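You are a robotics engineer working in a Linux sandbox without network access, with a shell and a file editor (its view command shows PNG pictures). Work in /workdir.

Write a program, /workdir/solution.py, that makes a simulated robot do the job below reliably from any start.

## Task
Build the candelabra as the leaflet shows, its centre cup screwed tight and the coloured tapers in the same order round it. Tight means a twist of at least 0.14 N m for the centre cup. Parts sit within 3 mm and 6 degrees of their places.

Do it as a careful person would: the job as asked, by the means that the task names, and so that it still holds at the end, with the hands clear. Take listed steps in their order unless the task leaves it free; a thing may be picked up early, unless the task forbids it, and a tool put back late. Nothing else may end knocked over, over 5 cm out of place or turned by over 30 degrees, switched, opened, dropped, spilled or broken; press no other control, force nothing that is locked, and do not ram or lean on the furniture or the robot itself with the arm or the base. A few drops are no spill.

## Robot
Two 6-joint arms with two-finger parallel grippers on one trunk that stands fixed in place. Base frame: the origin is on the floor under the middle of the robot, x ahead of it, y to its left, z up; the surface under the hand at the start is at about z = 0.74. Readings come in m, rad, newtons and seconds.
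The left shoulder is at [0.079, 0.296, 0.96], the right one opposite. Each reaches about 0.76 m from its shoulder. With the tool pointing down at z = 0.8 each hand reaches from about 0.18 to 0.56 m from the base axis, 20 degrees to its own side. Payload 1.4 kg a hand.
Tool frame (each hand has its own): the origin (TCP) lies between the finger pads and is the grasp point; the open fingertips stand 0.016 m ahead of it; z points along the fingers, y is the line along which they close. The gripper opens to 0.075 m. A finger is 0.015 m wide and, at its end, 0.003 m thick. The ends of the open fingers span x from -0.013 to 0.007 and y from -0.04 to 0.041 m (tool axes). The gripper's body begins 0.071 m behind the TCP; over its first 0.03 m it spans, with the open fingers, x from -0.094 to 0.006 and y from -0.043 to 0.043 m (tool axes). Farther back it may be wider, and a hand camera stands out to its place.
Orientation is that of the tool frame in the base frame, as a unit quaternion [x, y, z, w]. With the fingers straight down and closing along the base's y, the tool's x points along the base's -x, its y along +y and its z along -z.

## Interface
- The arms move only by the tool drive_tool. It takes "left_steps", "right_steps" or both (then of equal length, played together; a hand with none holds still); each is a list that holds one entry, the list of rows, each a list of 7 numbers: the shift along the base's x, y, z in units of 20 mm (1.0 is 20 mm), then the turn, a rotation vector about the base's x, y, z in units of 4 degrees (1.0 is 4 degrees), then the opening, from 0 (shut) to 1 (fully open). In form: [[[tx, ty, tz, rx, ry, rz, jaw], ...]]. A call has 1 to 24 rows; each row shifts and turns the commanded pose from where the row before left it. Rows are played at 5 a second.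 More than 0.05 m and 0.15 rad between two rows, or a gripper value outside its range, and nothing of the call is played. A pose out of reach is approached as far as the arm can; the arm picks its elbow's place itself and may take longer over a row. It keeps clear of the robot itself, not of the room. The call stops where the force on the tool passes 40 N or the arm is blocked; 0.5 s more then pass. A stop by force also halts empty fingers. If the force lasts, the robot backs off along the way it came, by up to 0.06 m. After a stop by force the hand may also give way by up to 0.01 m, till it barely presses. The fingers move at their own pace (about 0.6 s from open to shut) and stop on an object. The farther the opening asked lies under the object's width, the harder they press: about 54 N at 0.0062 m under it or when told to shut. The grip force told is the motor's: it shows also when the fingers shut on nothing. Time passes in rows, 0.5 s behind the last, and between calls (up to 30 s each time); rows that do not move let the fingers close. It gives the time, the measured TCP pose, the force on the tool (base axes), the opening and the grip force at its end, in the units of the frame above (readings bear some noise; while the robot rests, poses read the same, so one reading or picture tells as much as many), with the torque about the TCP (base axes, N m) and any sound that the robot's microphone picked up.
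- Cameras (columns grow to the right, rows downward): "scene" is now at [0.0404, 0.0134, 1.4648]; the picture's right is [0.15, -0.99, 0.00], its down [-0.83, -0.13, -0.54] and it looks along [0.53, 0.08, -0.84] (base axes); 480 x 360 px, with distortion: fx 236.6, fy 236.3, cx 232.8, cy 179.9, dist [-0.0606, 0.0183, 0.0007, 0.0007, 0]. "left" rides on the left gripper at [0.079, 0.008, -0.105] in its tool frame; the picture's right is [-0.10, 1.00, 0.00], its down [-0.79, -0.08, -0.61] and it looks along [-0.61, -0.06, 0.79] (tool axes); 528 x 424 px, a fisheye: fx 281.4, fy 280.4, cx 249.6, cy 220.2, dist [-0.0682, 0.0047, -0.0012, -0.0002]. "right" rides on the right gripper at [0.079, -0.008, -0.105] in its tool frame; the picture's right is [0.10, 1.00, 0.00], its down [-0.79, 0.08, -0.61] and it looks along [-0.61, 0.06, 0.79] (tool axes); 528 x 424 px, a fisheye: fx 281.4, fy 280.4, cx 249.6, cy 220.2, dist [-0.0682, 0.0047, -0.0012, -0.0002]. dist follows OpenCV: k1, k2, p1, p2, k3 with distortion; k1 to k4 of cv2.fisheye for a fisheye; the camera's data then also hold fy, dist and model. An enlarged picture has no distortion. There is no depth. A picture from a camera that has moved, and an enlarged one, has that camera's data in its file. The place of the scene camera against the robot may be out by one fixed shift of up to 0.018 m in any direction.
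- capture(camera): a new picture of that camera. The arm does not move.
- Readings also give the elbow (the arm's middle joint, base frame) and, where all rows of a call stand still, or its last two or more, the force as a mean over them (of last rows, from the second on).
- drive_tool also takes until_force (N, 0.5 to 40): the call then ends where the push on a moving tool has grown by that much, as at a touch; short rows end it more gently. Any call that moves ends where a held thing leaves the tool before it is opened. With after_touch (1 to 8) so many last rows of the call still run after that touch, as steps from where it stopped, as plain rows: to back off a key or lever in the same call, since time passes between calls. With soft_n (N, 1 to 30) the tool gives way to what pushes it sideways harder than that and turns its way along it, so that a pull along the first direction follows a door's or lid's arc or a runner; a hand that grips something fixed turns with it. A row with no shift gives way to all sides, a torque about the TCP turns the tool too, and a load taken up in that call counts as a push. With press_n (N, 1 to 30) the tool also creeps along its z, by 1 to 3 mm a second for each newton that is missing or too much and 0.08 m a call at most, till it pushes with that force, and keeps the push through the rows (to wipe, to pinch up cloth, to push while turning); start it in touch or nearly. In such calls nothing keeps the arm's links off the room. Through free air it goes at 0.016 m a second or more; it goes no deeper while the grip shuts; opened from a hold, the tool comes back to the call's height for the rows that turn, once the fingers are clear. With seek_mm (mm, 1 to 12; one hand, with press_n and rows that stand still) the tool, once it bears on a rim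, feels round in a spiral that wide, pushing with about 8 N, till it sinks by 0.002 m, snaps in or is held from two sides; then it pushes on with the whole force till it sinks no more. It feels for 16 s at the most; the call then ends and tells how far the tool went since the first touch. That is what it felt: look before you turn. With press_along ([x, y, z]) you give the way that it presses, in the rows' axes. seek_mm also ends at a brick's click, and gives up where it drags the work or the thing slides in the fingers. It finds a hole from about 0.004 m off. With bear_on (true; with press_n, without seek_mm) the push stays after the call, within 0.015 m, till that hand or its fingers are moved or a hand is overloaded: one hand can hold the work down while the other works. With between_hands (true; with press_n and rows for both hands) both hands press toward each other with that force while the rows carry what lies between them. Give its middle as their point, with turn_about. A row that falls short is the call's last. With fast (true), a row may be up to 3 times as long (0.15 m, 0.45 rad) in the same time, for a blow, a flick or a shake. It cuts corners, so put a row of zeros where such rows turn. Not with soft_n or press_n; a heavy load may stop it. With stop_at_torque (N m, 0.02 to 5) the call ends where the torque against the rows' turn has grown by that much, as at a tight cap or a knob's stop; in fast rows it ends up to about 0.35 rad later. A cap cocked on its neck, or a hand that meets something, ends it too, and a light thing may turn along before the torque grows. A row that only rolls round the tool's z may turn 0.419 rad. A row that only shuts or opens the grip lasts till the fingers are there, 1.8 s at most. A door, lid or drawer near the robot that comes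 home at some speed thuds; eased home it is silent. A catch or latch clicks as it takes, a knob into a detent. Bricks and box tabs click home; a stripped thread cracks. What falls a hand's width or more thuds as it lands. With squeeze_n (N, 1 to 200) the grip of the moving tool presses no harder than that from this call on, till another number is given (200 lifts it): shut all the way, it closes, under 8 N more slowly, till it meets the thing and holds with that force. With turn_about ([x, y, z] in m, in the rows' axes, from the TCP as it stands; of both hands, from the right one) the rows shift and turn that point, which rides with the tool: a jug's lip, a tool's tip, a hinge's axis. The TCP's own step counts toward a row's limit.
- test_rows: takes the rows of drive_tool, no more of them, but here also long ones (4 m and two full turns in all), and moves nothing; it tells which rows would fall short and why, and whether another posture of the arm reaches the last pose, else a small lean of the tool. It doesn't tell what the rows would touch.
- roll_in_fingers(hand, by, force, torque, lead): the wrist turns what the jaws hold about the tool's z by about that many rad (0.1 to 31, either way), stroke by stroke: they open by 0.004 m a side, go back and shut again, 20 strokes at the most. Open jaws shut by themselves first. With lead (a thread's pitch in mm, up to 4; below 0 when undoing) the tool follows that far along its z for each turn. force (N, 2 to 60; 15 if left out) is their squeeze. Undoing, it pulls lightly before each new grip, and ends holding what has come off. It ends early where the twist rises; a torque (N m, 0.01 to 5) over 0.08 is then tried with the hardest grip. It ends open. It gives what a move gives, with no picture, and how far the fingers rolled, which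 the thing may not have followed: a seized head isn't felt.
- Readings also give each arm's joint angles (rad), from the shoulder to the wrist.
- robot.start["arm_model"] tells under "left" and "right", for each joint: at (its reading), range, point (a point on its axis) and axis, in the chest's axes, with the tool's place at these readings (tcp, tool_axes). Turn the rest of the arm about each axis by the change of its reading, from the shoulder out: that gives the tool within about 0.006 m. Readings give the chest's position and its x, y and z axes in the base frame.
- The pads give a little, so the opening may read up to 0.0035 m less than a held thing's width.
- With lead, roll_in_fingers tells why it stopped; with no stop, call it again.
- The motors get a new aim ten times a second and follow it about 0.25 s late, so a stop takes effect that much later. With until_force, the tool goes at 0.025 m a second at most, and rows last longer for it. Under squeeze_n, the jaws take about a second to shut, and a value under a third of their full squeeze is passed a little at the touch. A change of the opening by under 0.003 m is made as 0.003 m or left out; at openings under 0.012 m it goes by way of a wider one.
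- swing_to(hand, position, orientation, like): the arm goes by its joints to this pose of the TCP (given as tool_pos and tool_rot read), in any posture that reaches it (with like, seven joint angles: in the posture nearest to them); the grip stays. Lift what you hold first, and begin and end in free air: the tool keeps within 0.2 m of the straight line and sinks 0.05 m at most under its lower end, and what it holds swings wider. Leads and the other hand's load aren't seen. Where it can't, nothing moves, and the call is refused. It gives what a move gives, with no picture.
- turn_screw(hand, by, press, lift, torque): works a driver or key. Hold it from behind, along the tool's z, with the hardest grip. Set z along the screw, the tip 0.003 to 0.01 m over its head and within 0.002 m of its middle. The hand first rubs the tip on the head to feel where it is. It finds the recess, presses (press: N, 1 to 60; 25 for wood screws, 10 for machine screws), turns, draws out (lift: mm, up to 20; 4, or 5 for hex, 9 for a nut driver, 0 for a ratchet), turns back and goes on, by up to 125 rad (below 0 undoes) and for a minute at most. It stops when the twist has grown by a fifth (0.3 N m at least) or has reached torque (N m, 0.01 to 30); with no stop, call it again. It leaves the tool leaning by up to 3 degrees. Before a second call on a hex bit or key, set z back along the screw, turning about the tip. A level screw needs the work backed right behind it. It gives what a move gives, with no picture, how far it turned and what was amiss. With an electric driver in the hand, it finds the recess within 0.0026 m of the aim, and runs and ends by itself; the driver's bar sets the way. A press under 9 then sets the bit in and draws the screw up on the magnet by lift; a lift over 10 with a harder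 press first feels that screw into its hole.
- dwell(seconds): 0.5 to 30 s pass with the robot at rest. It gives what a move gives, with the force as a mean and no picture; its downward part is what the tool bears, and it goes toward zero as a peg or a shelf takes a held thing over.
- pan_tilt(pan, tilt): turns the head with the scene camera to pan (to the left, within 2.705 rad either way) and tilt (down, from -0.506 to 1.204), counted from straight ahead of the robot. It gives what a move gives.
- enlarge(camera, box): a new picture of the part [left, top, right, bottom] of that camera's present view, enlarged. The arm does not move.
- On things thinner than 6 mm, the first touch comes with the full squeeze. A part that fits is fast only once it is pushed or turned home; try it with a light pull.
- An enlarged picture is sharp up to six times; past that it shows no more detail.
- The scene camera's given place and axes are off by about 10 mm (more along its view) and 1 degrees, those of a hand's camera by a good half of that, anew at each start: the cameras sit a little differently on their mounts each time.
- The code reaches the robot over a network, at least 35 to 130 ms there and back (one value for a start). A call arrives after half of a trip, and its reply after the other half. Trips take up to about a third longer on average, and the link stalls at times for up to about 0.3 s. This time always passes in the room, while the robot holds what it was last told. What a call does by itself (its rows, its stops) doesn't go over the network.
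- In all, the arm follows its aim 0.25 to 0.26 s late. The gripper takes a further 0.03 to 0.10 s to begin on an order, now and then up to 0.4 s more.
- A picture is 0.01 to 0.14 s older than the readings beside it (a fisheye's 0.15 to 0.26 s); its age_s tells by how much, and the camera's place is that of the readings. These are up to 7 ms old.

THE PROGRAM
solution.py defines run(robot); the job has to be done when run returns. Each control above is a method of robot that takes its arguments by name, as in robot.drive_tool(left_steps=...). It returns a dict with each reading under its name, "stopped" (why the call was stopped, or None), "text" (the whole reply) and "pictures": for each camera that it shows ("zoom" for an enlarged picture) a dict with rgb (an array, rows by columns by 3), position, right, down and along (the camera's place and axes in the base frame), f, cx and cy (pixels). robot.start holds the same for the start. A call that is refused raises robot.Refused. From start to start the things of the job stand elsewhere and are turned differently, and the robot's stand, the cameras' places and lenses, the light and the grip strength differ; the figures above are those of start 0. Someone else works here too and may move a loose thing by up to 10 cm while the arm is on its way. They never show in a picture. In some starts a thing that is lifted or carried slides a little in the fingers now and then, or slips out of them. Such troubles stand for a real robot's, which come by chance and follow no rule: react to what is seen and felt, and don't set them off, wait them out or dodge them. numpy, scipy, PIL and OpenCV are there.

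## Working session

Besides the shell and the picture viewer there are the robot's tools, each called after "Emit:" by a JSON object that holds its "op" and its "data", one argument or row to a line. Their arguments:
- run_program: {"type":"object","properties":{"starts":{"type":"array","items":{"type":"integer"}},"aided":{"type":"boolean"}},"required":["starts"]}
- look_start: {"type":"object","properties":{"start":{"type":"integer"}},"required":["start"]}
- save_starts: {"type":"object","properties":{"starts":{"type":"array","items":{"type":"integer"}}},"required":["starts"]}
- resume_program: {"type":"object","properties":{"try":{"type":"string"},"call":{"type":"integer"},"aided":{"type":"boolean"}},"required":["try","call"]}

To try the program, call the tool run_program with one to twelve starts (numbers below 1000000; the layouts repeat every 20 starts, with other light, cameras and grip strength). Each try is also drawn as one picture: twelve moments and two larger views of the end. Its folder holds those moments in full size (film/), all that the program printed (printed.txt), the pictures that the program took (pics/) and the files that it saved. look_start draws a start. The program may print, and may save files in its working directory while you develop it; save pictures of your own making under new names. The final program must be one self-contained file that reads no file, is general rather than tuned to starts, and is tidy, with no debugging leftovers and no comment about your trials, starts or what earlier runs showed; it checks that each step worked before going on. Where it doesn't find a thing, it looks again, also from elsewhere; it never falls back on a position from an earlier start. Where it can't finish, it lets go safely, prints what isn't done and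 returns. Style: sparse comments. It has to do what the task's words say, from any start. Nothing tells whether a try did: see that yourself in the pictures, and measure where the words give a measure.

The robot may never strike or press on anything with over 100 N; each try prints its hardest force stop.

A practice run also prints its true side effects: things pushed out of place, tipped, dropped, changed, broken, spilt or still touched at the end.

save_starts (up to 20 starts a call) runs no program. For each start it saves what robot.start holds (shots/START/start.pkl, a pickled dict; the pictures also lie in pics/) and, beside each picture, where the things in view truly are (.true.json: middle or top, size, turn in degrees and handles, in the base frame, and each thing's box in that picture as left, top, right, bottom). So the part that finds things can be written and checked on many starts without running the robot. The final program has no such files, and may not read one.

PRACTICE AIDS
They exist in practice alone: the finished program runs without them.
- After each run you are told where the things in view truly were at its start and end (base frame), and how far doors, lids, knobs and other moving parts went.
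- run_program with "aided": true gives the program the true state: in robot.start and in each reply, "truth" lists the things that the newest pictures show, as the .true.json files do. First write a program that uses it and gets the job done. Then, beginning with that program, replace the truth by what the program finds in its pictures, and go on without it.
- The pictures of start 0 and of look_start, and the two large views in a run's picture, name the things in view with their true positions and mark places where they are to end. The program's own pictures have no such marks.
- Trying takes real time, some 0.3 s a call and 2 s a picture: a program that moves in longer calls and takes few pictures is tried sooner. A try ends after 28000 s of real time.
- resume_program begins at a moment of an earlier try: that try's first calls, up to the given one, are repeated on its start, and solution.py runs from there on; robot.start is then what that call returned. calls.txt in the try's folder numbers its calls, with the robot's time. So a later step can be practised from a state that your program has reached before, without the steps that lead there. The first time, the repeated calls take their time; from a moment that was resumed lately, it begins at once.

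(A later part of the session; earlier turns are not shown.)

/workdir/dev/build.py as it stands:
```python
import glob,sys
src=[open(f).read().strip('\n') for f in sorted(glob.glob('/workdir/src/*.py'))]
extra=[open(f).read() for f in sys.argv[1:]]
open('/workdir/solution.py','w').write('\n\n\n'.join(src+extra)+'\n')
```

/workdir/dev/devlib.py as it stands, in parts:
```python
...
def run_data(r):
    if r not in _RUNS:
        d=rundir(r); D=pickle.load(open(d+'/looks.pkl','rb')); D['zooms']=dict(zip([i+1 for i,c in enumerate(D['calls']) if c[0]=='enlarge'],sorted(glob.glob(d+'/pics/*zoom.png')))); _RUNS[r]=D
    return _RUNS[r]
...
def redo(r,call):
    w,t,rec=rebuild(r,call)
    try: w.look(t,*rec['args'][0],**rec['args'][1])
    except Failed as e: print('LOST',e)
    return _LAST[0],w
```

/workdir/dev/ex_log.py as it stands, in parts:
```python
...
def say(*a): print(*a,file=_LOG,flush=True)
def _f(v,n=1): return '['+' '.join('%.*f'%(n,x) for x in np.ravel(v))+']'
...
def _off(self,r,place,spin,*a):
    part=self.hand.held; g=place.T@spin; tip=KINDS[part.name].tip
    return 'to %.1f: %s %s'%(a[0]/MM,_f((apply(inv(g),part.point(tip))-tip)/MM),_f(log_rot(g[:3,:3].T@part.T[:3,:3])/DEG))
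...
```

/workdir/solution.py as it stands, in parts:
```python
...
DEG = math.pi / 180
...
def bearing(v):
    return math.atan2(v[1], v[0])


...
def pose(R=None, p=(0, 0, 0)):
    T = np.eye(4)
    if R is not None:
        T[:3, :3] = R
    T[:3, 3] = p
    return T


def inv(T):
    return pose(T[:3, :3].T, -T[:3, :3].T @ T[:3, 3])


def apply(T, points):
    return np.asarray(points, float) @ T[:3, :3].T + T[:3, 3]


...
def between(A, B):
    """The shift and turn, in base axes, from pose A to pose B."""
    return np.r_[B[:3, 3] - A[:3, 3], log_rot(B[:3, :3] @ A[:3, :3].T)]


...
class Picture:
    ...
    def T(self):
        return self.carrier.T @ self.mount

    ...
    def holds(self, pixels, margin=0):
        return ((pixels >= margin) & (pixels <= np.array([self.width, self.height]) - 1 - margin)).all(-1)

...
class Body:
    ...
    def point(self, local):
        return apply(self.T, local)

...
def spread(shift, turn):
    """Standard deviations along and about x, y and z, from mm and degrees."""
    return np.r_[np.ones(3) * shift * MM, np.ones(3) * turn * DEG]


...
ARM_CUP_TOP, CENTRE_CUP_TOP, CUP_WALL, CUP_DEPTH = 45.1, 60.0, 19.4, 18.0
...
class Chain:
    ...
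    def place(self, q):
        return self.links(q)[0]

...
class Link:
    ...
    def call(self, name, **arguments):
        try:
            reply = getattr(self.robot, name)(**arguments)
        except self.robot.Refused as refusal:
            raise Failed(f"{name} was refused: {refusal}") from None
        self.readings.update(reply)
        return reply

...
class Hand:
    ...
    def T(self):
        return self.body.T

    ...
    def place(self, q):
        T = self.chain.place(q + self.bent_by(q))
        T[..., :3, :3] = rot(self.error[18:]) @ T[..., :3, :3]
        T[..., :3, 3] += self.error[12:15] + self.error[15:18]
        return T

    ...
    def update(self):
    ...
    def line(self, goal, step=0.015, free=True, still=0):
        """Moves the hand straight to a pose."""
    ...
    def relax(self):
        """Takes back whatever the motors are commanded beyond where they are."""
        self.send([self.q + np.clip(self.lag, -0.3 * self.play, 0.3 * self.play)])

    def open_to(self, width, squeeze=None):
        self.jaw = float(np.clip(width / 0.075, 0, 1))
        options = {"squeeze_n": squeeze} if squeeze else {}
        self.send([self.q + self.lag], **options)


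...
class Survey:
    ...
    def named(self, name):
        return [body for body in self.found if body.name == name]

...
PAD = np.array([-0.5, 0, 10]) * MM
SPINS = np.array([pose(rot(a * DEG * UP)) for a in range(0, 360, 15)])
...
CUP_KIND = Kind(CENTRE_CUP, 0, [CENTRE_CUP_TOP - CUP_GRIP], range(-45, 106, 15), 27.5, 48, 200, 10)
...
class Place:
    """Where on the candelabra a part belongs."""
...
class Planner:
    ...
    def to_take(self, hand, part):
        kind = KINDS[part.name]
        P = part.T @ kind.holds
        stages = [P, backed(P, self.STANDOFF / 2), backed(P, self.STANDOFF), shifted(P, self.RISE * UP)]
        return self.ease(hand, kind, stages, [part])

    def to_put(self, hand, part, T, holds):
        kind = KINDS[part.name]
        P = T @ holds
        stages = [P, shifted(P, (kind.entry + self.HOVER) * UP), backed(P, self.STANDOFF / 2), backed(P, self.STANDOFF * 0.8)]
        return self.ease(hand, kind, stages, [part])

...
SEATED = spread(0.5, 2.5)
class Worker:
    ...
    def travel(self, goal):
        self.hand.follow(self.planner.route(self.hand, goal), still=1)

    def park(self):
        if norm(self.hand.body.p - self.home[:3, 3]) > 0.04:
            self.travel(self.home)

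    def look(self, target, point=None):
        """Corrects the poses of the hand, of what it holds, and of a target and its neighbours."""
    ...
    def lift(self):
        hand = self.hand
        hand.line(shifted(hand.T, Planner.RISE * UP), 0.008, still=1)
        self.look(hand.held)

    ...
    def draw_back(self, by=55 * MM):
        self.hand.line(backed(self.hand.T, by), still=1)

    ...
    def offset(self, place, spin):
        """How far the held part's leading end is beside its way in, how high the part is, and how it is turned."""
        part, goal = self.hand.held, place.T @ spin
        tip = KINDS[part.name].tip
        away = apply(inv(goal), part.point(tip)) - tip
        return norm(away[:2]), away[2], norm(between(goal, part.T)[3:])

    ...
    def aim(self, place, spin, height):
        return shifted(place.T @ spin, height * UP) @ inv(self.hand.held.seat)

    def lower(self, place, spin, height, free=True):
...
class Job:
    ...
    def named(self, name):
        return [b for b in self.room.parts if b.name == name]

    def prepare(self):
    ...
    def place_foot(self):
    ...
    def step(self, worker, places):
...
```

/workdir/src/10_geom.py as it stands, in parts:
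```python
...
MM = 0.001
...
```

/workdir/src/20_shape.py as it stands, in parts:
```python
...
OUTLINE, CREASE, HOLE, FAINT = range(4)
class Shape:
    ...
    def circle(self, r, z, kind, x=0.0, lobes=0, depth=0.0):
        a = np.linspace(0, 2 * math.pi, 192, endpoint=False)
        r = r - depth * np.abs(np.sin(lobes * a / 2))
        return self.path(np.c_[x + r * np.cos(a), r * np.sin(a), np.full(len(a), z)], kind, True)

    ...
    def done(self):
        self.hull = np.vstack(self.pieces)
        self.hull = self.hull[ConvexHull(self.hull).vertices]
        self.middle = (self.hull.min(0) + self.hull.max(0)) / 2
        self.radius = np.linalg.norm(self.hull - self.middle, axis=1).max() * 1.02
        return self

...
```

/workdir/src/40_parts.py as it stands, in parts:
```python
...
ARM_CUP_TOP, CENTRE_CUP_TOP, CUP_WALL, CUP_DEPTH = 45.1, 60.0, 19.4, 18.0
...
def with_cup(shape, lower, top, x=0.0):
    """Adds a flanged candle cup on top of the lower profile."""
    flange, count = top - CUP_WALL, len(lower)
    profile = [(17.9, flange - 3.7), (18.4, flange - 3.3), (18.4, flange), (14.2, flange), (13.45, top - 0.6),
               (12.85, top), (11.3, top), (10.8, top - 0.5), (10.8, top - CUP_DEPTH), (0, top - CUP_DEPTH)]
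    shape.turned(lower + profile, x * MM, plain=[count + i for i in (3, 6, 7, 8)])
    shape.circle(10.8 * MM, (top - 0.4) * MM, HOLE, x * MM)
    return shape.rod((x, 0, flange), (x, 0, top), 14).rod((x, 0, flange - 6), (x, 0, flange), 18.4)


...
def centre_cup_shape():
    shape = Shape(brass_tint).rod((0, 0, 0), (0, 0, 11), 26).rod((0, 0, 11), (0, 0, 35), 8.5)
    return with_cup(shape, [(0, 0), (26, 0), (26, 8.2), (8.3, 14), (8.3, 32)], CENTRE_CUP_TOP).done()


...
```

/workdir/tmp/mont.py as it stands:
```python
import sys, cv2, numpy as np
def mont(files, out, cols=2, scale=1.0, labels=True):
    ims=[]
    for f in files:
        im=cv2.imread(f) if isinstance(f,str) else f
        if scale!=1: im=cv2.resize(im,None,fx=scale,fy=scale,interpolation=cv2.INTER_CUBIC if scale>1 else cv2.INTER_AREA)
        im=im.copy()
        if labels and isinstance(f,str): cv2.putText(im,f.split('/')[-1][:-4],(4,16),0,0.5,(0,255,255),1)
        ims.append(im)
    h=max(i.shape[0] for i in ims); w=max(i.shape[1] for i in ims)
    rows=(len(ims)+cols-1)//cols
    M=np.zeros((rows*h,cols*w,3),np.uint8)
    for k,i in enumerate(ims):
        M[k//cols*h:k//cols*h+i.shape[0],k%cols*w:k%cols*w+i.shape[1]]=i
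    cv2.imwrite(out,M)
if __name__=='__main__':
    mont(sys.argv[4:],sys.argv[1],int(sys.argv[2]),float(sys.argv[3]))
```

```bash
cd /workdir; grep -n "" runs/010_start1*/log.txt | sed -n '/take centre cup/,$p' | cut -c1-210 | head -70
```

```text
22:>> take centre cup  call 25
23:   route 2 nodes
24:   #26 drive_tool t=31.9 l n=12 F=[-3.3 0.4 -0.1] w=47.7  
25:LOOK #27 ok centre cup moved [-2.7 4.7 1.1] [-1.3 -0.8 0.5] ce0.66/283 bo0.70/298 ar0.63/100 ar0.76/83 ar0.76/109 0.3s
26:   #28 drive_tool t=33.7 l n=4 F=[-0.9 -0.5 0.7] w=47.7  
27:LOOK #29 ok centre cup moved [-1.0 -0.2 0.8] [0.1 -0.2 0.1] ce0.64/276 bo0.67/208 ar0.50/12 ar0.71/70 ar0.75/70 0.3s
28:   #30 drive_tool t=35.3 l n=4 F=[-0.4 -1.2 0.8] w=47.7  
29:   #31 drive_tool t=36.3 l n=1 F=[0.2 0.2 2.4] w=27.0  
30:   #32 drive_tool t=38.1 l n=6 F=[-0.3 -0.2 -2.3] w=27.0  
31:LOOK #33 ok centre cup moved [0.3 -0.2 -0.3] [0.3 -0.2 -0.1] held [0.3 -0.2 -0.3] [0.3 -0.2 -0.1] ce0.62/252 bo0.63/178 ar0.72/103 ar0.76/87 ar0.76/69 0.5s
32:   route 2 nodes
33:   #34 drive_tool t=44.2 l n=24 F=[-0.1 0.5 -3.1] w=27.0  
34:   #35 drive_tool t=46.4 l n=8 F=[-2.5 2.6 -2.8] w=27.0  
35:LOOK #36 ok foot moved [-0.9 2.7 0.3] [-0.0 0.5 0.0] held [0.1 0.1 0.1] [-0.1 0.1 0.2] fo0.63/233 ce0.65/249 bo0.80/36 ar0.00/0 ar0.00/0 0.4s
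36:   #37 drive_tool t=48.1 l n=4 F=[2.3 -1.4 -1.9] w=27.0  
37:   #38 drive_tool t=49.1 l n=2 F=[-1.5 0.6 -1.6] w=27.0  
38:   #39 drive_tool t=50.1 l n=2 F=[1.3 -2.1 -0.5] w=27.0  
39:   #40 drive_tool t=51.1 l n=2 F=[-2.6 1.4 -2.1] w=27.0  
40:   #41 drive_tool t=52.1 l n=2 F=[-0.2 0.2 -1.5] w=27.0  
41:   #42 drive_tool t=53.0 l n=2 F=[-1.2 0.4 -2.2] w=27.0  
42:LOOK #43 ok foot moved [-0.1 -1.9 0.7] [0.2 0.1 0.1] held [0.1 0.0 -0.0] [0.0 0.1 0.1] fo0.60/228 ce0.63/252 bo0.75/29 ar0.00/0 ar0.00/0 0.4s
43:   lower to 14.0: [-4.4 5.5 16.7] [1.2 0.5 0.5]
44:   #44 drive_tool t=54.4 l n=2 F=[1.5 -1.3 -1.4] w=27.0  
45:   #45 drive_tool t=55.3 l n=2 F=[-0.3 1.4 -2.0] w=27.0  
46:   #46 drive_tool t=56.3 l n=2 F=[0.7 -1.6 -1.7] w=27.0  
47:   #47 drive_tool t=57.2 l n=2 F=[0.0 0.5 -2.0] w=27.0  
48:   #48 drive_tool t=58.2 l n=2 F=[-1.1 2.1 -1.4] w=27.0  
49:   #49 drive_tool t=59.2 l n=2 F=[-2.9 2.0 -3.0] w=27.0  
50:LOOK #50 ok foot moved [0.0 0.9 -0.0] [-0.1 -0.1 -0.0] held [0.0 -0.0 0.1] [0.0 0.0 -0.1] fo0.60/225 ce0.63/251 bo0.76/30 ar0.00/0 ar0.00/0 0.3s
51:   lower to 14.0: [-1.5 2.5 15.4] [0.5 0.2 0.6]
52:   #51 drive_tool t=60.8 l n=2 F=[2.9 -3.0 -1.0] w=27.0  
53:   #52 drive_tool t=61.7 l n=2 F=[-1.1 1.7 -2.2] w=27.0  
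54:   #53 drive_tool t=62.7 l n=2 F=[-1.2 0.8 -2.5] w=27.0  
55:   #54 drive_tool t=63.6 l n=2 F=[1.2 -1.3 -0.9] w=27.0  
56:   #55 drive_tool t=64.7 l n=2 F=[0.7 -0.7 -2.0] w=27.0  
57:   #56 drive_tool t=65.7 l n=2 F=[-1.9 1.6 -2.6] w=27.0  
58:LOOK #57 ok foot moved [1.1 -1.0 0.6] [0.1 0.2 0.2] held [-0.0 0.0 -0.0] [-0.0 -0.0 0.5] fo0.60/228 ce0.62/252 bo0.75/29 ar0.00/0 ar0.00/0 0.4s
59:   lower to 14.0: [-3.3 5.7 16.4] [1.1 0.4 -0.5]
60:   #58 drive_tool t=67.5 l n=4 F=[0.9 -1.0 4.7] w=27.0  
61:LOOK #59 ok foot moved [0.6 -0.6 0.1] [0.1 0.1 -0.1] held [-0.1 -0.0 -0.0] [-0.0 -0.1 0.3] fo0.61/224 ce0.64/253 bo0.74/28 ar0.00/0 ar0.00/0 0.4s
62:   lower to 5.0: [-3.1 2.3 12.5] [0.6 0.8 -0.3]
63:   #60 drive_tool t=69.2 l n=4 F=[0.0 -1.1 6.7] w=27.0  
64:LOOK #61 ok foot moved [-0.5 -0.0 0.5] [-0.0 -0.1 0.1] held [-0.0 -0.0 0.0] [0.0 -0.0 0.3] fo0.60/224 ce0.63/251 bo0.74/28 ar0.00/0 ar0.00/0 0.3s
65:   lower to 0.0: [-3.2 2.2 12.6] [0.6 0.8 0.0]
66:   #62 drive_tool t=70.4 l n=1 F=[-1.7 1.5 -1.1] w=27.0  
67:ROLL 3.0 0.06 q [0.764 0.588 1.328 1.216 1.609 -1.623]
68:   #63 roll_in_fingers t=95.1 l n=0 F=[0.2 0.3 0.0] w=0.0 the grip shut on nothing t: 95.1 | left_tool_pos: [0.3973, 0.0467, 0.9072] | left_tool_rot: [0.629, 0.778, 0.018, 0.009] | left_contact_force: [0.2, 
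69:after q [0.721 0.749 1.087 1.290 1.607 -0.639] pad in cup [2.7 -0.1 42.8]
70:LOOK #64 LOST centre cup moved [0.0 0.0 0.0] [0.0 0.0 0.0] ce0.14/259 fo0.71/364 bo0.00/0 ar0.00/0 ar0.00/0 0.4s
71:Traceback (most recent call last):
72:  File "solution.py", line 1882, in run
73:    try: _run(robot)
74:         ~~~~^^^^^^^
75:  File "solution.py", line 1817, in run
76:    Job(robot).run()
77:    ~~~~~~~~~~~~~~^^
78:  File "solution.py", line 1904, in _exp
79:    w.look(cup); say('cup',_f(between(place.T@spin,cup.T)/np.repeat([MM,DEG],3)),'pad in cup',_f(apply(inv(cup.T),h.body.point(PAD))/MM))
80:    ~~~~~~^^^^^
81:  File "solution.py", line 1851, in _logged_look
82:    r=_look(self,target,*a,**k); ok=True; return r
83:  File "solution.py", line 1643, in look
84:    raise Failed(f"the {lost[0].name} is not where it was expected")
85:<run_path>.Failed: the centre cup is not where it was expected
86:
87:real 133.66491889953613
```

```bash
cd /workdir; cat > tmp/t8.py <<'E'
exec(open('/workdir/dev/devlib.py').read())
D=run_data('010_start1')
print([ (c, round(redo('010_start1',c)[0].match,3)) for c in (27,29,33,36,43,50)])
E
python3 tmp/t8.py
python3 - <<'E'
import re
s=open('/workdir/src/40_parts.py').read()
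s=s.replace("(18.4, flange), (14.2, flange), (13.45, top - 0.6),\n               (12.85, top)","(18.4, flange), (13.8, flange), (13.7, top - 0.8),\n               (12.9, top)")
s=s.replace("with_cup(shape, [(0, 0), (26, 0), (26, 8.2), (8.3, 14), (8.3, 32)], CENTRE_CUP_TOP).done()","with_cup(shape.circle(26 * MM, 8.25 * MM, CREASE), [(0, 0), (26, 0), (26, 8.2), (8.3, 14), (8.3, 32)], CENTRE_CUP_TOP).done()")
open('/workdir/src/40_parts.py','w').write(s)
E
python3 tmp/t8.py
```

```text
[(27, np.float64(0.691)), (29, np.float64(0.674)), (33, np.float64(0.693)), (36, np.float64(0.687)), (43, np.float64(0.655)), (50, np.float64(0.655))]
[(27, np.float64(0.697)), (29, np.float64(0.677)), (33, np.float64(0.699)), (36, np.float64(0.697)), (43, np.float64(0.668)), (50, np.float64(0.67))]
```

```bash
cd /workdir; cat > dev/ex_cup.py <<'E'
def _exp(self):
    self.prepare(); self.place_foot()
    w=self.workers[0]; h=w.hand; cup=self.named('centre cup')[0]; place=Place('centre cup',self.foot,pose(None,(0,0,.0981)))
    take=self.planner.to_take(h,cup)[3]; w.take(cup,CUP_KIND.holds[3,np.argmax(take+np.roll(take,2)+np.roll(take,-2))]); w.lift()
    sc=self.planner.to_put(h,cup,place.T,SPINS@inv(cup.seat)); say('spin scores',_f(sc,2))
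    k=int(np.argmax(np.min([np.roll(sc,i) for i in range(10)],0))); spin=SPINS[k]
    w.travel(w.aim(place,spin,35*MM)); w.look(place.on,place.T[:3,3])
    for _ in range(4):
        a,z,t=w.lower(place,spin,16*MM)
        if a<.8*MM: break
    w.lower(place,spin,9*MM,False); w.lower(place,spin,5*MM,False)
    for i in range(1,5):
        spin=SPINS[(k-2*i)%24]; z=w.offset(place,spin)[1]
        h.line(w.aim(place,spin,z-4*MM),0.01,False,1); w.look(place.on,place.T[:3,3]); say('turned',i,_off(w,None,place,spin,0))
    pitch=1.5
    h.relax(); h.held=None; cup.on,cup.seat,cup.doubt=self.foot,inv(self.foot.T)@cup.T,spread(np.array([1,1,6]),np.array([3,3,3]))
    h.open_to(.036); w.look(cup); say('let go',_f(between(place.T@spin,cup.T)/np.repeat([MM,DEG],3)))
    for by,tq in ((3.0,0.06),(6.3,0.06),(20,0.06),(20,0.25)):
        h.relax()
        say('ROLL',by,tq,'q',_f(h.q,3)); r=self.link.call('roll_in_fingers',hand='left',by=by,force=20,torque=tq,lead=pitch)
        say({k:v for k,v in r.items() if 'left' not in k and 'right' not in k and k not in('pictures','text')}, r['text'][-400:])
        h.update(); h.lag[:]=0; h.jaw=h.width/.075
        say('after q',_f(h.q,3),'pad in cup',_f(apply(inv(cup.T),h.body.point(PAD))/MM))
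        w.look(cup); say('cup',_f(between(place.T@spin,cup.T)/np.repeat([MM,DEG],3)),'pad in cup',_f(apply(inv(cup.T),h.body.point(PAD))/MM),'foot',_f(self.foot.p/MM),bearing(self.foot.T[:3,0])/DEG)
    h.open_to(.048); w.draw_back(); cup.seat=inv(self.foot.T)@cup.T; cup.doubt=SEATED; w.park()
    w=self.workers[1]
    self.step(w,[Place('dish',cup,pose(None,(0,0,(CENTRE_CUP_TOP-CUP_WALL)*MM)))])
    self.step(w,[Place('white',cup,pose(None,(0,0,(CENTRE_CUP_TOP-CUP_DEPTH)*MM)))])
    w.park()
Job.run=_exp
E
python3 dev/build.py dev/ex_log.py dev/ex_cup.py; python3 -c "import ast;ast.parse(open('solution.py').read())"
```

```text
(no output)
```

Emit:
{"op": "run_program", "data": {
  "starts": [1,3]
}}

```text
start 1: the program ran to its end; ended at 67 s after 56 calls; force stops 0; side effects: cand crown is still touched; picture: runs/011_start1/film.png
truly, at the start (base frame, m): candelabra foot middle [0.526, -0.028, 0.794], turned -1.0 degrees; candelabra arm middle [0.406, 0.278, 0.78], turned 95.0 degrees; candelabra arm middle [0.457, 0.282, 0.78], turned 95.0 degrees; candelabra arm middle [0.509, 0.287, 0.78], turned 95.0 degrees; candelabra arm middle [0.561, 0.291, 0.78], turned 95.0 degrees; candelabra arm middle [0.613, 0.295, 0.78], turned 95.0 degrees; drip dish middle [0.391, -0.236, 0.754], turned -93.0 degrees; blue taper middle [0.606, -0.333, 0.807], turned -93.0 degrees; drip dish middle [0.386, -0.321, 0.754], turned -93.0 degrees; teal taper middle [0.549, -0.262, 0.807], turned -93.0 degrees; drip dish middle [0.381, -0.406, 0.754], turned -93.0 degrees; yellow taper middle [0.602, -0.401, 0.807], turned -93.0 degrees; drip dish middle [0.475, -0.241, 0.754], turned -93.0 degrees; orange taper middle [0.542, -0.398, 0.807],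 turned -93.0 degrees; drip dish middle [0.471, -0.326, 0.754], turned -93.0 degrees; pink taper middle [0.609, -0.265, 0.807], turned -93.0 degrees
truly, at the end (base frame, m): candelabra foot middle [0.405, 0.037, 0.794], turned 1.0 degrees; candelabra arm middle [0.406, 0.278, 0.78], turned 95.0 degrees; candelabra arm middle [0.457, 0.282, 0.78], turned 95.0 degrees; candelabra arm middle [0.509, 0.286, 0.78], turned 95.0 degrees; candelabra arm middle [0.561, 0.291, 0.78], turned 95.0 degrees; candelabra arm middle [0.613, 0.295, 0.78], turned 95.0 degrees; drip dish middle [0.391, -0.236, 0.754], turned -93.0 degrees; blue taper middle [0.606, -0.333, 0.807], turned -93.0 degrees; drip dish middle [0.386, -0.321, 0.754], turned -93.0 degrees; teal taper middle [0.549, -0.262, 0.807], turned -93.0 degrees; drip dish middle [0.381, -0.406, 0.754], turned -93.0 degrees; yellow taper middle [0.602, -0.401, 0.807], turned -93.0 degrees; drip dish middle [0.475, -0.241, 0.754], turned -93.0 degrees; orange taper middle [0.542, -0.398, 0.807], turned -93.0 degrees; drip dish middle [0.471, -0.326, 0.754], turned -93.0 degrees; pink taper middle [0.609, -0.265, 0.807], turned -93.0 degrees
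e,k,{**r,'pictures':{c:{a:b for a,b in d.items() if a!='rgb'} for c,d in r.get('pictures',{}).items()}}))
  File "solution.py", line 895, in call
    raise Failed(f"{name} was refused: {refusal}") from None
<run_path>.Failed: drive_tool was refused: row 1 steps farther than a row can; nothing moved

start 3: the program ran to its end; ended at 121 s after 69 calls; force stops 0; side effects: none; picture: runs/011_start3/film.png
truly, at the start (base frame, m): candelabra foot middle [0.516, 0.082, 0.794], turned -45.0 degrees; candelabra arm middle [0.341, 0.357, 0.78], turned 90.0 degrees; candelabra arm middle [0.393, 0.357, 0.78], turned 90.0 degrees; candelabra arm middle [0.445, 0.357, 0.78], turned 90.0 degrees; candelabra arm middle [0.497, 0.357, 0.78], turned 90.0 degrees; candelabra arm middle [0.603, 0.405, 0.765], turned -83.0 degrees; drip dish middle [0.341, -0.136, 0.754], turned -5.0 degrees; blue taper middle [0.558, -0.276, 0.807], turned -93.0 degrees; drip dish middle [0.338, -0.263, 0.754], turned -93.0 degrees; teal taper middle [0.502, -0.205, 0.807], turned -93.0 degrees; drip dish middle [0.333, -0.348, 0.754], turned -93.0 degrees; yellow taper middle [0.554, -0.344, 0.807], turned -93.0 degrees; drip dish middle [0.428, -0.183, 0.754], turned -93.0 degrees; orange taper middle [0.494, -0.341, 0.807], turned -93.0 degrees; drip dish middle [0.423, -0.268, 0.754], turned -93.0 degrees; pink taper middle [0.562, -0.208, 0.807], turned -93.0 degrees
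truly, at the end (base frame, m): candelabra foot middle [0.361, 0.062, 0.794], turned -41.0 degrees; candelabra arm middle [0.341, 0.357, 0.78], turned 90.0 degrees; candelabra arm middle [0.393, 0.357, 0.78], turned 90.0 degrees; candelabra arm middle [0.445, 0.357, 0.78], turned 90.0 degrees; candelabra arm middle [0.497, 0.357, 0.78], turned 90.0 degrees; candelabra arm middle [0.603, 0.405, 0.765], turned -83.0 degrees; drip dish middle [0.341, -0.136, 0.754], turned -5.0 degrees; blue taper middle [0.558, -0.276, 0.807], turned -93.0 degrees; drip dish middle [0.338, -0.263, 0.754], turned -93.0 degrees; teal taper middle [0.502, -0.205, 0.807], turned -93.0 degrees; drip dish middle [0.333, -0.348, 0.754], turned -93.0 degrees; yellow taper middle [0.554, -0.344, 0.807], turned -93.0 degrees; drip dish middle [0.428, -0.183, 0.754], turned -93.0 degrees; orange taper middle [0.494, -0.341, 0.807], turned -93.0 degrees; drip dish middle [0.423, -0.268, 0.754], turned -93.0 degrees; pink taper middle [0.562, -0.208, 0.807], turned -93.0 degrees
le "solution.py", line 1702, in draw_back
    self.hand.line(backed(self.hand.T, by), still=1)
    ~~~~~~~~~~~~~~^^^^^^^^^^^^^^^^^^^^^^^^^^^^^^^^^^
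  File "solution.py", line 1058, in line
    raise Failed(f"the {self.side} hand can't reach there")
<run_path>.Failed: the left hand can't reach there
```

```bash
cd /workdir; for r in 1 3; do echo == $r; sed -n '/take centre cup/,$p' runs/011_start$r/log.txt | grep -vE "^  File|^    [~a-z^]" | cut -c1-330 | tail -n +9; done
```

```text
== 1
   #31 drive_tool t=38.4 l n=6 F=[-2.6 0.7 -1.8] w=27.0  
LOOK #32 ok centre cup moved [-0.4 -0.3 -0.1] [0.5 -0.2 0.3] held [-0.4 -0.3 -0.1] [0.5 -0.2 0.3] ce0.64/311 bo0.70/146 ar0.69/102 ar0.69/55 ar0.71/65 0.4s
spin scores [0.39 0.54 0.00 0.00 0.00 0.00 0.00 0.00 0.00 0.00 0.58 0.46 0.22 0.00 0.00 0.00 0.00 0.00 0.00 0.00 0.00 0.00 0.00 0.00]
   route 3 nodes
   #33 drive_tool t=41.5 l n=9 F=[-2.5 1.7 -2.9] w=27.0  
LOOK #34 ok foot moved [2.3 -2.0 0.6] [0.4 0.4 0.2] held [0.0 -0.1 0.0] [0.2 -0.0 0.9] fo0.67/235 ce0.71/305 bo0.66/270 ar0.20/54 ar0.62/16 0.5s
   #35 drive_tool t=43.5 l n=4 F=[2.8 -2.1 -0.7] w=27.0  
   #36 drive_tool t=44.4 l n=2 F=[2.0 -0.8 -0.8] w=27.0  
LOOK #37 ok foot moved [0.8 -0.6 -1.1] [0.0 -0.0 0.3] held [0.0 0.1 -0.1] [-0.1 0.0 0.2] fo0.64/226 ce0.66/309 bo0.67/242 ar0.00/0 ar0.64/18 0.5s
   lower to 16.0: [0.3 0.9 13.2] [0.2 -0.1 0.2]
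   #38 drive_tool t=45.9 l n=2 F=[1.2 -0.6 -1.9] w=27.0  
   #39 drive_tool t=46.9 l n=2 F=[2.1 -0.9 -0.9] w=27.0  
   #40 drive_tool t=48.0 l n=2 F=[4.5 -1.9 -0.2] w=27.0  
   #41 drive_tool t=49.0 l n=2 F=[1.4 -1.2 -2.0] w=27.0  
   #42 drive_tool t=50.0 l n=2 F=[3.1 -1.5 -1.9] w=27.0  
LOOK #43 ok foot moved [-0.7 0.0 0.1] [0.0 -0.1 -0.1] held [-0.0 0.0 0.1] [-0.0 0.0 0.3] fo0.64/224 ce0.66/308 bo0.66/243 ar0.00/0 ar0.63/17 0.4s
   lower to 16.0: [-0.3 -0.0 16.6] [-0.4 -0.3 -0.2]
   #44 drive_tool t=51.8 l n=3 F=[1.9 -0.9 -1.1] w=27.0  
LOOK #45 ok foot moved [-0.3 -0.1 -0.2] [-0.0 -0.0 0.2] held [0.1 0.0 -0.1] [-0.0 -0.0 -0.0] fo0.62/224 ce0.64/310 bo0.65/227 ar0.00/0 ar0.64/19 0.4s
   lower to 9.0: [-0.7 0.4 9.8] [-0.5 -0.3 0.3]
   #46 drive_tool t=53.2 l n=2 F=[3.9 -0.8 -0.1] w=26.6  
LOOK #47 ok foot moved [0.3 -0.3 -0.1] [0.0 -0.1 0.1] held [-0.3 0.8 0.2] [-0.9 -0.2 0.1] fo0.62/222 ce0.64/311 bo0.66/228 ar0.00/0 ar0.62/17 0.4s
   lower to 5.0: [-0.2 0.0 6.8] [-0.0 0.0 0.4]
   #48 drive_tool t=57.2 l n=15 F=[-1.7 0.7 -1.3] w=26.6  
LOOK #49 ok foot moved [1.1 0.2 0.5] [-0.1 0.2 0.1] held [-0.3 -0.1 0.3] [0.1 -0.3 0.5] fo0.65/225 ce0.64/310 bo0.61/171 ar0.00/0 ar0.76/64 0.5s
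turned 1 to 0.0: [-0.2 -0.1 7.1] [-0.0 -0.1 0.4]
   #50 drive_tool t=61.2 l n=15 F=[-4.3 1.8 -2.8] w=26.6  
LOOK #51 ok foot moved [-0.0 -0.4 0.5] [0.0 0.3 0.2] held [-0.4 -0.2 0.0] [0.1 -0.3 -0.2] fo0.67/225 ce0.67/309 bo0.69/115 ar0.00/0 ar0.00/0 0.3s
turned 2 to 0.0: [-0.3 -0.4 7.5] [0.0 -0.0 0.5]
   #52 drive_tool t=65.1 l n=15 F=[-1.1 0.3 -1.5] w=26.6  
LOOK #53 ok foot moved [0.2 -0.1 0.1] [0.0 0.2 0.2] held [-0.4 0.1 -0.2] [-0.1 -0.6 0.3] fo0.68/223 ce0.66/312 bo0.79/54 ar0.00/0 ar0.00/0 0.3s
turned 3 to 0.0: [-0.4 -0.2 7.6] [0.3 -0.2 0.5]
   #54 drive_tool t=66.2 l n=15 F=[-2.7 -0.3 -1.0] w=26.6  
LOOK #55 ok foot moved [-0.0 0.0 -0.0] [0.0 0.0 -0.0] held [0.0 -0.0 0.0] [0.0 0.0 0.2] fo0.67/222 ce0.66/314 bo0.78/54 ar0.00/0 bo0.63/40 0.2s
turned 4 to 0.0: [-0.2 -0.4 7.6] [0.3 -0.1 30.3]
Traceback (most recent call last):
<run_path>.Failed: drive_tool was refused: row 1 steps farther than a row can; nothing moved

real 144.91415309906006
== 3
   #31 drive_tool t=39.9 l n=6 F=[-0.6 0.8 -3.3] w=27.2  
LOOK #32 ok centre cup moved [0.1 0.1 -0.1] [0.0 -0.0 0.5] held [0.1 0.1 -0.1] [0.0 -0.0 0.5] ce0.76/318 bo0.79/87 ar0.75/32 ar0.00/0 ar0.66/27 0.3s
spin scores [0.85 0.89 0.00 0.00 0.00 0.00 0.00 0.00 0.00 0.00 0.52 0.88 0.84 0.80 0.76 0.71 0.68 0.65 0.64 0.65 0.68 0.72 0.77 0.81]
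   route 2 nodes
   #33 drive_tool t=45.0 l n=20 F=[0.3 0.4 -1.7] w=27.2  
LOOK #34 ok foot moved [4.1 -5.3 0.1] [0.6 0.4 0.8] held [-0.0 -0.0 0.2] [-0.0 0.1 0.1] fo0.71/262 ce0.72/312 bo0.72/372 bo0.00/0 ar0.81/220 0.5s
   #35 drive_tool t=46.9 l n=4 F=[0.2 -0.5 -0.6] w=27.2  
   #36 drive_tool t=47.9 l n=2 F=[0.3 0.6 -1.4] w=27.2  
LOOK #37 ok foot moved [-1.3 -0.0 0.6] [-0.1 -0.1 -0.1] held [-0.0 0.1 0.0] [-0.1 -0.1 0.2] fo0.67/227 ce0.71/313 bo0.73/188 bo0.00/0 ar0.56/57 0.4s
   lower to 16.0: [-0.7 -1.3 16.3] [-0.4 -0.0 -0.3]
   #38 drive_tool t=49.3 l n=2 F=[0.0 -0.7 -1.8] w=27.2  
   #39 drive_tool t=50.2 l n=2 F=[-0.3 1.2 -1.2] w=27.2  
   #40 drive_tool t=51.2 l n=2 F=[-0.2 -0.4 -1.5] w=27.2  
LOOK #41 ok foot moved [0.0 -0.0 0.2] [-0.0 -0.0 -0.1] held [-0.0 -0.0 0.0] [-0.0 -0.0 0.6] fo0.67/229 ce0.70/312 bo0.72/206 bo0.00/0 ar0.68/62 0.4s
   lower to 16.0: [0.1 0.5 16.0] [-0.3 0.0 0.1]
   #42 drive_tool t=52.8 l n=3 F=[-0.9 -0.2 -1.2] w=27.2  
LOOK #43 ok foot moved [0.4 0.1 -0.1] [-0.0 -0.0 0.0] held [0.0 0.0 -0.0] [0.0 0.0 0.5] fo0.67/228 ce0.69/312 bo0.74/165 bo0.00/0 ar0.72/40 0.4s
   lower to 9.0: [-0.5 -0.1 8.8] [-0.5 0.7 -0.3]
   #44 drive_tool t=54.2 l n=2 F=[-2.8 2.8 -0.3] w=27.2  
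LOOK #45 ok foot moved [-0.3 -0.5 0.2] [-0.0 -0.1 0.2] held [-0.8 -0.6 -0.0] [0.7 -0.9 0.1] fo0.66/228 ce0.68/308 bo0.73/171 bo0.00/0 ar0.71/45 0.4s
   lower to 5.0: [-0.2 -0.2 7.5] [0.1 -0.0 -0.2]
   #46 drive_tool t=58.1 l n=15 F=[-1.8 0.5 -0.8] w=27.2  
LOOK #47 ok foot moved [2.5 -2.1 0.6] [-0.1 0.0 0.5] held [-0.3 0.2 -0.1] [-0.2 -0.3 0.3] fo0.70/226 ce0.71/309 bo0.61/87 bo0.00/0 ar0.00/0 0.3s
turned 1 to 0.0: [-0.2 -0.4 7.5] [0.1 -0.0 0.5]
   #48 drive_tool t=62.0 l n=15 F=[0.7 0.1 0.4] w=27.2  
LOOK #49 ok foot moved [0.1 -2.1 0.4] [0.0 0.0 -0.3] held [-0.8 0.2 -0.3] [-0.3 -1.2 0.1] fo0.71/228 ce0.73/307 bo0.61/31 bo0.54/15 te0.00/0 0.2s
turned 2 to 0.0: [-0.1 -0.4 7.8] [0.4 0.0 -0.4]
   #50 drive_tool t=65.6 l n=14 F=[-2.6 2.1 -0.9] w=27.2  
LOOK #51 ok foot moved [0.5 -0.9 0.7] [-0.1 0.3 0.3] held [-1.2 0.1 0.3] [-0.1 -1.1 -0.0] fo0.73/228 ce0.71/308 bo0.00/0 bo0.59/27 di0.61/38 0.3s
turned 3 to 0.0: [-0.1 -0.3 7.4] [0.2 -0.1 0.8]
   #52 drive_tool t=69.5 l n=15 F=[1.2 -2.2 0.2] w=27.2  
LOOK #53 ok foot moved [-1.3 -0.2 -0.5] [-0.2 0.0 -0.0] held [-0.9 0.3 0.0] [-0.3 -1.0 0.1] fo0.70/222 ce0.73/301 bo0.00/0 bo0.80/84 di0.75/119 0.3s
turned 4 to 0.0: [-0.2 -0.4 7.2] [0.1 -0.2 0.3]
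   #54 drive_tool t=70.6 l n=1 F=[-4.6 2.6 -5.8] w=27.2  
   #55 drive_tool t=71.9 l n=1 F=[-1.4 0.3 -1.0] w=36.2  
LOOK #56 ok centre cup moved [-0.7 -0.3 -0.0] [-0.4 -0.5 -0.1] ce0.74/347 fo0.68/394 bo0.00/0 bo0.73/58 di0.69/58 0.3s
let go [-0.1 0.3 7.2 -0.2 0.0 0.4]
   #57 drive_tool t=73.1 l n=1 F=[-2.9 2.3 -0.3] w=36.2  
ROLL 3.0 0.06 q [0.745 0.679 1.168 1.332 1.597 -0.393]
   #58 roll_in_fingers t=110.3 l n=0 F=[-0.1 -0.3 1.3] w=0.0 the grip shut on nothing t: 110.3 | left_tool_pos: [0.3677, 0.0569, 0.9219] | left_tool_rot: [0.505, 0.863, 0.021, -0.02] | left_contact_force: [-0.1, -0.3, 1.3] | left_mean force: [-0.04, -0.05, 0.18] | left_torque: [0.04, -0.02, -0.05] | left_gripper_width: 0.0 | lef
{'stopped': 'the grip shut on nothing', 't': 110.3, 'chest position': [0.0, 0.0, 0.9599], 'chest axes': [[1.0, 0.0, 0.0], [0.0, 1.0, 0.0], [0.0, 0.0, 1.0]], 'head pan, tilt': [0.101, 0.949], 'fingers rolled': 0.663, 'strokes': 1}  -0.11, 0.02]
right_torque: [-0.03, 0.0, 0.01]
right_gripper_width: 0.0749
right_finger_force: 0.0
right_joint angles: [-1.098, 0.042, 0.0, 1.7, 1.401, 1.569, 0.005]
right_elbow: [0.074, -0.3281, 1.2239]
chest position: [0.0, 0.0, 0.9599]
chest axes: [[1.0, 0.0, 0.0], [0.0, 1.0, 0.0], [0.0, 0.0, 1.0]]
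head pan, tilt: [0.101, 0.949]
fingers rolled: 0.663
strokes: 1
stopped: the grip shut on nothing
after q [0.720 0.712 1.101 1.377 1.604 -0.337] pad in cup [-9.7 4.0 65.6]
LOOK #59 ok centre cup moved [-0.3 0.8 0.2] [0.2 -0.3 -0.2] ce0.73/309 fo0.67/218 bo0.00/0 bo0.69/51 di0.78/291 0.3s
cup [-0.1 0.3 7.2 -0.4 0.0 0.4] pad in cup [-8.8 3.9 65.9] foot [378.3 64.1 740.0] -23.83044458489964
   #60 drive_tool t=111.4 l n=1 F=[-1.0 -0.1 -0.2] w=0.0  
ROLL 6.3 0.06 q [0.720 0.712 1.101 1.377 1.604 -0.337]
   #61 roll_in_fingers t=113.5 l n=0 F=[0.1 0.9 -0.1] w=0.0 the jaws are shut, and hold nothing t: 113.5 | left_tool_pos: [0.3677, 0.0569, 0.9219] | left_tool_rot: [0.505, 0.863, 0.021, -0.021] | left_contact_force: [0.1, 0.9, -0.1] | left_mean force: [0.07, -0.1, 0.13] | left_torque: [0.01, -0.03, 0.0] | left_gripper_width: 0.0
{'stopped': 'the jaws are shut, and hold nothing', 't': 113.5, 'chest position': [0.0, 0.0, 0.9599], 'chest axes': [[1.0, 0.0, 0.0], [0.0, 1.0, 0.0], [0.0, 0.0, 1.0]], 'head pan, tilt': [0.101, 0.949], 'fingers rolled': 0.0, 'strokes': 0} .2]
right_torque: [-0.01, 0.0, -0.01]
right_gripper_width: 0.0749
right_finger_force: 0.1
right_joint angles: [-1.098, 0.042, 0.0, 1.7, 1.401, 1.569, 0.005]
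right_elbow: [0.074, -0.3281, 1.2239]
chest position: [0.0, 0.0, 0.9599]
chest axes: [[1.0, 0.0, 0.0], [0.0, 1.0, 0.0], [0.0, 0.0, 1.0]]
head pan, tilt: [0.101, 0.949]
fingers rolled: 0.0
strokes: 0
stopped: the jaws are shut, and hold nothing
after q [0.720 0.712 1.101 1.377 1.604 -0.337] pad in cup [-8.7 3.8 65.8]
LOOK #62 ok centre cup moved [0.1 -0.0 -0.0] [0.1 0.0 -1.1] ce0.73/308 fo0.67/217 bo0.00/0 bo0.72/50 di0.78/291 0.3s
cup [-0.1 0.3 7.3 -0.4 -0.0 1.4] pad in cup [-8.7 4.1 65.7] foot [378.2 64.0 740.0] -23.843173697918523
   #63 drive_tool t=114.6 l n=1 F=[0.5 -0.3 0.4] w=0.0  
ROLL 20 0.06 q [0.720 0.712 1.101 1.377 1.604 -0.337]
   #64 roll_in_fingers t=116.6 l n=0 F=[-0.2 0.8 0.9] w=0.0 the jaws are shut, and hold nothing t: 116.6 | left_tool_pos: [0.3677, 0.0569, 0.9219] | left_tool_rot: [0.505, 0.863, 0.021, -0.021] | left_contact_force: [-0.2, 0.8, 0.9] | left_mean force: [0.02, -0.23, 0.79] | left_torque: [0.02, -0.01, -0.01] | left_gripper_width: 
{'stopped': 'the jaws are shut, and hold nothing', 't': 116.6, 'chest position': [0.0, 0.0, 0.9599], 'chest axes': [[1.0, 0.0, 0.0], [0.0, 1.0, 0.0], [0.0, 0.0, 1.0]], 'head pan, tilt': [0.101, 0.949], 'fingers rolled': 0.0, 'strokes': 0} ]
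right_torque: [-0.02, -0.04, -0.01]
right_gripper_width: 0.0749
right_finger_force: 0.2
right_joint angles: [-1.098, 0.042, 0.0, 1.7, 1.401, 1.569, 0.005]
right_elbow: [0.074, -0.3281, 1.2239]
chest position: [0.0, 0.0, 0.9599]
chest axes: [[1.0, 0.0, 0.0], [0.0, 1.0, 0.0], [0.0, 0.0, 1.0]]
head pan, tilt: [0.101, 0.949]
fingers rolled: 0.0
strokes: 0
stopped: the jaws are shut, and hold nothing
after q [0.720 0.712 1.101 1.377 1.604 -0.337] pad in cup [-8.7 4.1 65.7]
LOOK #65 ok centre cup moved [0.0 -0.0 -0.0] [0.0 0.0 0.0] ce0.73/310 fo0.67/217 bo0.00/0 bo0.71/50 di0.78/291 0.3s
cup [-0.1 0.3 7.3 -0.4 -0.0 1.4] pad in cup [-8.7 4.0 65.7] foot [378.2 63.9 740.0] -23.84233871619492
   #66 drive_tool t=117.7 l n=1 F=[0.1 0.3 1.4] w=0.0  
ROLL 20 0.25 q [0.720 0.712 1.101 1.377 1.604 -0.337]
   #67 roll_in_fingers t=119.7 l n=0 F=[0.2 -0.6 0.8] w=0.0 the jaws are shut, and hold nothing t: 119.7 | left_tool_pos: [0.3677, 0.0569, 0.9219] | left_tool_rot: [0.505, 0.863, 0.021, -0.02] | left_contact_force: [0.2, -0.6, 0.8] | left_mean force: [-0.07, -0.1, 0.94] | left_torque: [-0.01, -0.05, 0.02] | left_gripper_width: 0
{'stopped': 'the jaws are shut, and hold nothing', 't': 119.7, 'chest position': [0.0, 0.0, 0.9599], 'chest axes': [[1.0, 0.0, 0.0], [0.0, 1.0, 0.0], [0.0, 0.0, 1.0]], 'head pan, tilt': [0.101, 0.949], 'fingers rolled': 0.0, 'strokes': 0} 0.12]
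right_torque: [0.0, 0.01, 0.02]
right_gripper_width: 0.0749
right_finger_force: 0.0
right_joint angles: [-1.098, 0.042, 0.0, 1.7, 1.401, 1.569, 0.005]
right_elbow: [0.074, -0.3281, 1.2239]
chest position: [0.0, 0.0, 0.9599]
chest axes: [[1.0, 0.0, 0.0], [0.0, 1.0, 0.0], [0.0, 0.0, 1.0]]
head pan, tilt: [0.101, 0.949]
fingers rolled: 0.0
strokes: 0
stopped: the jaws are shut, and hold nothing
after q [0.720 0.712 1.101 1.377 1.604 -0.337] pad in cup [-8.7 4.2 65.8]
LOOK #68 ok centre cup moved [-0.1 0.1 -0.1] [-0.1 -0.0 0.2] ce0.73/311 fo0.67/217 bo0.00/0 bo0.71/50 di0.77/291 0.3s
cup [-0.1 0.3 7.3 -0.4 -0.0 1.2] pad in cup [-8.7 4.0 65.7] foot [378.3 63.8 740.0] -23.874085561353105
   #69 drive_tool t=121.2 l n=1 F=[-1.2 0.0 -0.3] w=48.0  
Traceback (most recent call last):
<run_path>.Failed: the left hand can't reach there

real 213.64465975761414
```

```bash
cd /workdir; cat > tmp/t8.py <<'E'
exec(open('/workdir/dev/devlib.py').read())
D=run_data('011_start1')
for n in (52,54):
    c=D['calls'][n-1]; print(n,np.array(c[1]['left_steps'][0])[[0,1,5,-2]]); print([l for l in c[2]['text'].split('\n') if not l.startswith(('right','chest','head'))])
print([ (s['call'],s['q0'],s['aims'][-1],s['q1']) for s in D['sends'][-3:-1]])
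print(D['start']['arm_model']['left']['range'])
D=run_data('011_start3')
for n in (46,48,50,52,54,57,58):
    c=D['calls'][n-1]; print(n,c[2]['left_torque'],c[2]['left_tool_pos'],c[2]['left_tool_rot'])
E
python3 tmp/t8.py
```

```text
52 [[ 0.0383  0.0364  0.1857  0.0742  0.1241 -0.4865  0.    ]
 [-0.0105 -0.0219 -0.0062 -0.0438  0.0497 -0.5426  0.    ]
 [ 0.0052  0.003  -0.0101 -0.0005  0.0192 -0.5448  0.    ]
 [ 0.0077  0.0012 -0.0106  0.0001  0.0194 -0.5448  0.    ]]
['t: 65.1', 'left_tool_pos: [0.4049, 0.0378, 0.9078]', 'left_tool_rot: [0.228, 0.973, 0.017, -0.018]', 'left_contact_force: [-1.1, 0.3, -1.5]', 'left_torque: [0.31, 0.04, 0.04]', 'left_gripper_width: 0.0266', 'left_finger_force: 52.3', 'left_joint angles: [0.637, 0.976, 0.0, 0.684, 1.529, 1.587, 0.178]', 'left_elbow: [0.2523, 0.1579, 1.1079]', "left joints allow a turn about the tool's z of: [0.0, -1.92]"]
54 [[-0.0071  0.0036  0.1995  0.0797  0.1116 -0.369   0.    ]
 [ 0.0057 -0.0098 -0.0111 -0.0113  0.0316 -0.5439  0.    ]
 [ 0.0122 -0.0052 -0.0126 -0.0008  0.017  -0.5449  0.    ]
 [ 0.0077 -0.0034 -0.0118  0.0093  0.0206 -0.5447  0.    ]]
['t: 66.2', 'left_tool_pos: [0.405, 0.0378, 0.9078]', 'left_tool_rot: [0.228, 0.973, 0.017, -0.018]', 'left_contact_force: [-2.7, -0.3, -1.0]', 'left_torque: [0.25, 0.05, 0.03]', 'left_gripper_width: 0.0266', 'left_finger_force: 52.0', 'left_joint angles: [0.637, 0.976, 0.0, 0.684, 1.529, 1.587, 0.178]', 'left_elbow: [0.2523, 0.1579, 1.1079]', 'left hand out of reach, approached as far as the arm can: row 1 (row 1: joint 4 at its end (1 is at the shoulder); short by 0.005 m and 0.035 rad)', "left joints allow a turn about the tool's z of: [2.269, -1.92]"]
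[(52, array([0.5933, 0.8782, 0.8643, 1.4316, 1.5779, 0.6539]), array([0.6419, 0.9676, 0.725 , 1.4959, 1.5942, 0.1605]), array([0.6377, 0.9758, 0.684 , 1.5291, 1.587 , 0.178 ])), (54, array([0.6377, 0.9758, 0.684 , 1.5291, 1.587 , 0.178 ]), array([ 0.6926,  0.9749,  0.6913,  1.521 ,  1.6082, -0.3088]), array([0.6376, 0.9758, 0.684 , 1.529 , 1.587 , 0.178 ]))]
[[-2.58309, 3.01942], [-1.53589, 2.05949], [0.0, 0.0], [0.03491, 3.05433], [-1.53589, 1.53589], [0.03491, 3.10669], [-2.05949, 2.05949]]
46 [0.18, 0.0, 0.07] [0.3586, 0.0543, 0.9075] [-0.212, 0.977, -0.016, 0.002]
48 [0.17, -0.07, 0.05] [0.3583, 0.0542, 0.9069] [0.051, 0.999, -0.01, -0.002]
50 [0.16, -0.29, 0.02] [0.3578, 0.0549, 0.9062] [0.301, 0.954, 0.001, -0.011]
52 [0.21, -0.19, 0.03] [0.3577, 0.0541, 0.9068] [0.54, 0.842, 0.016, -0.013]
54 [0.02, -0.55, 0.05] [0.3578, 0.0554, 0.9067] [0.539, 0.842, 0.016, -0.022]
57 [-0.01, -0.07, -0.03] [0.36, 0.0524, 0.9184] [0.539, 0.842, 0.016, -0.015]
58 [0.04, -0.02, -0.05] [0.3677, 0.0569, 0.9219] [0.505, 0.863, 0.021, -0.02]
```

View /workdir/runs/011_start3/o0056.jpg

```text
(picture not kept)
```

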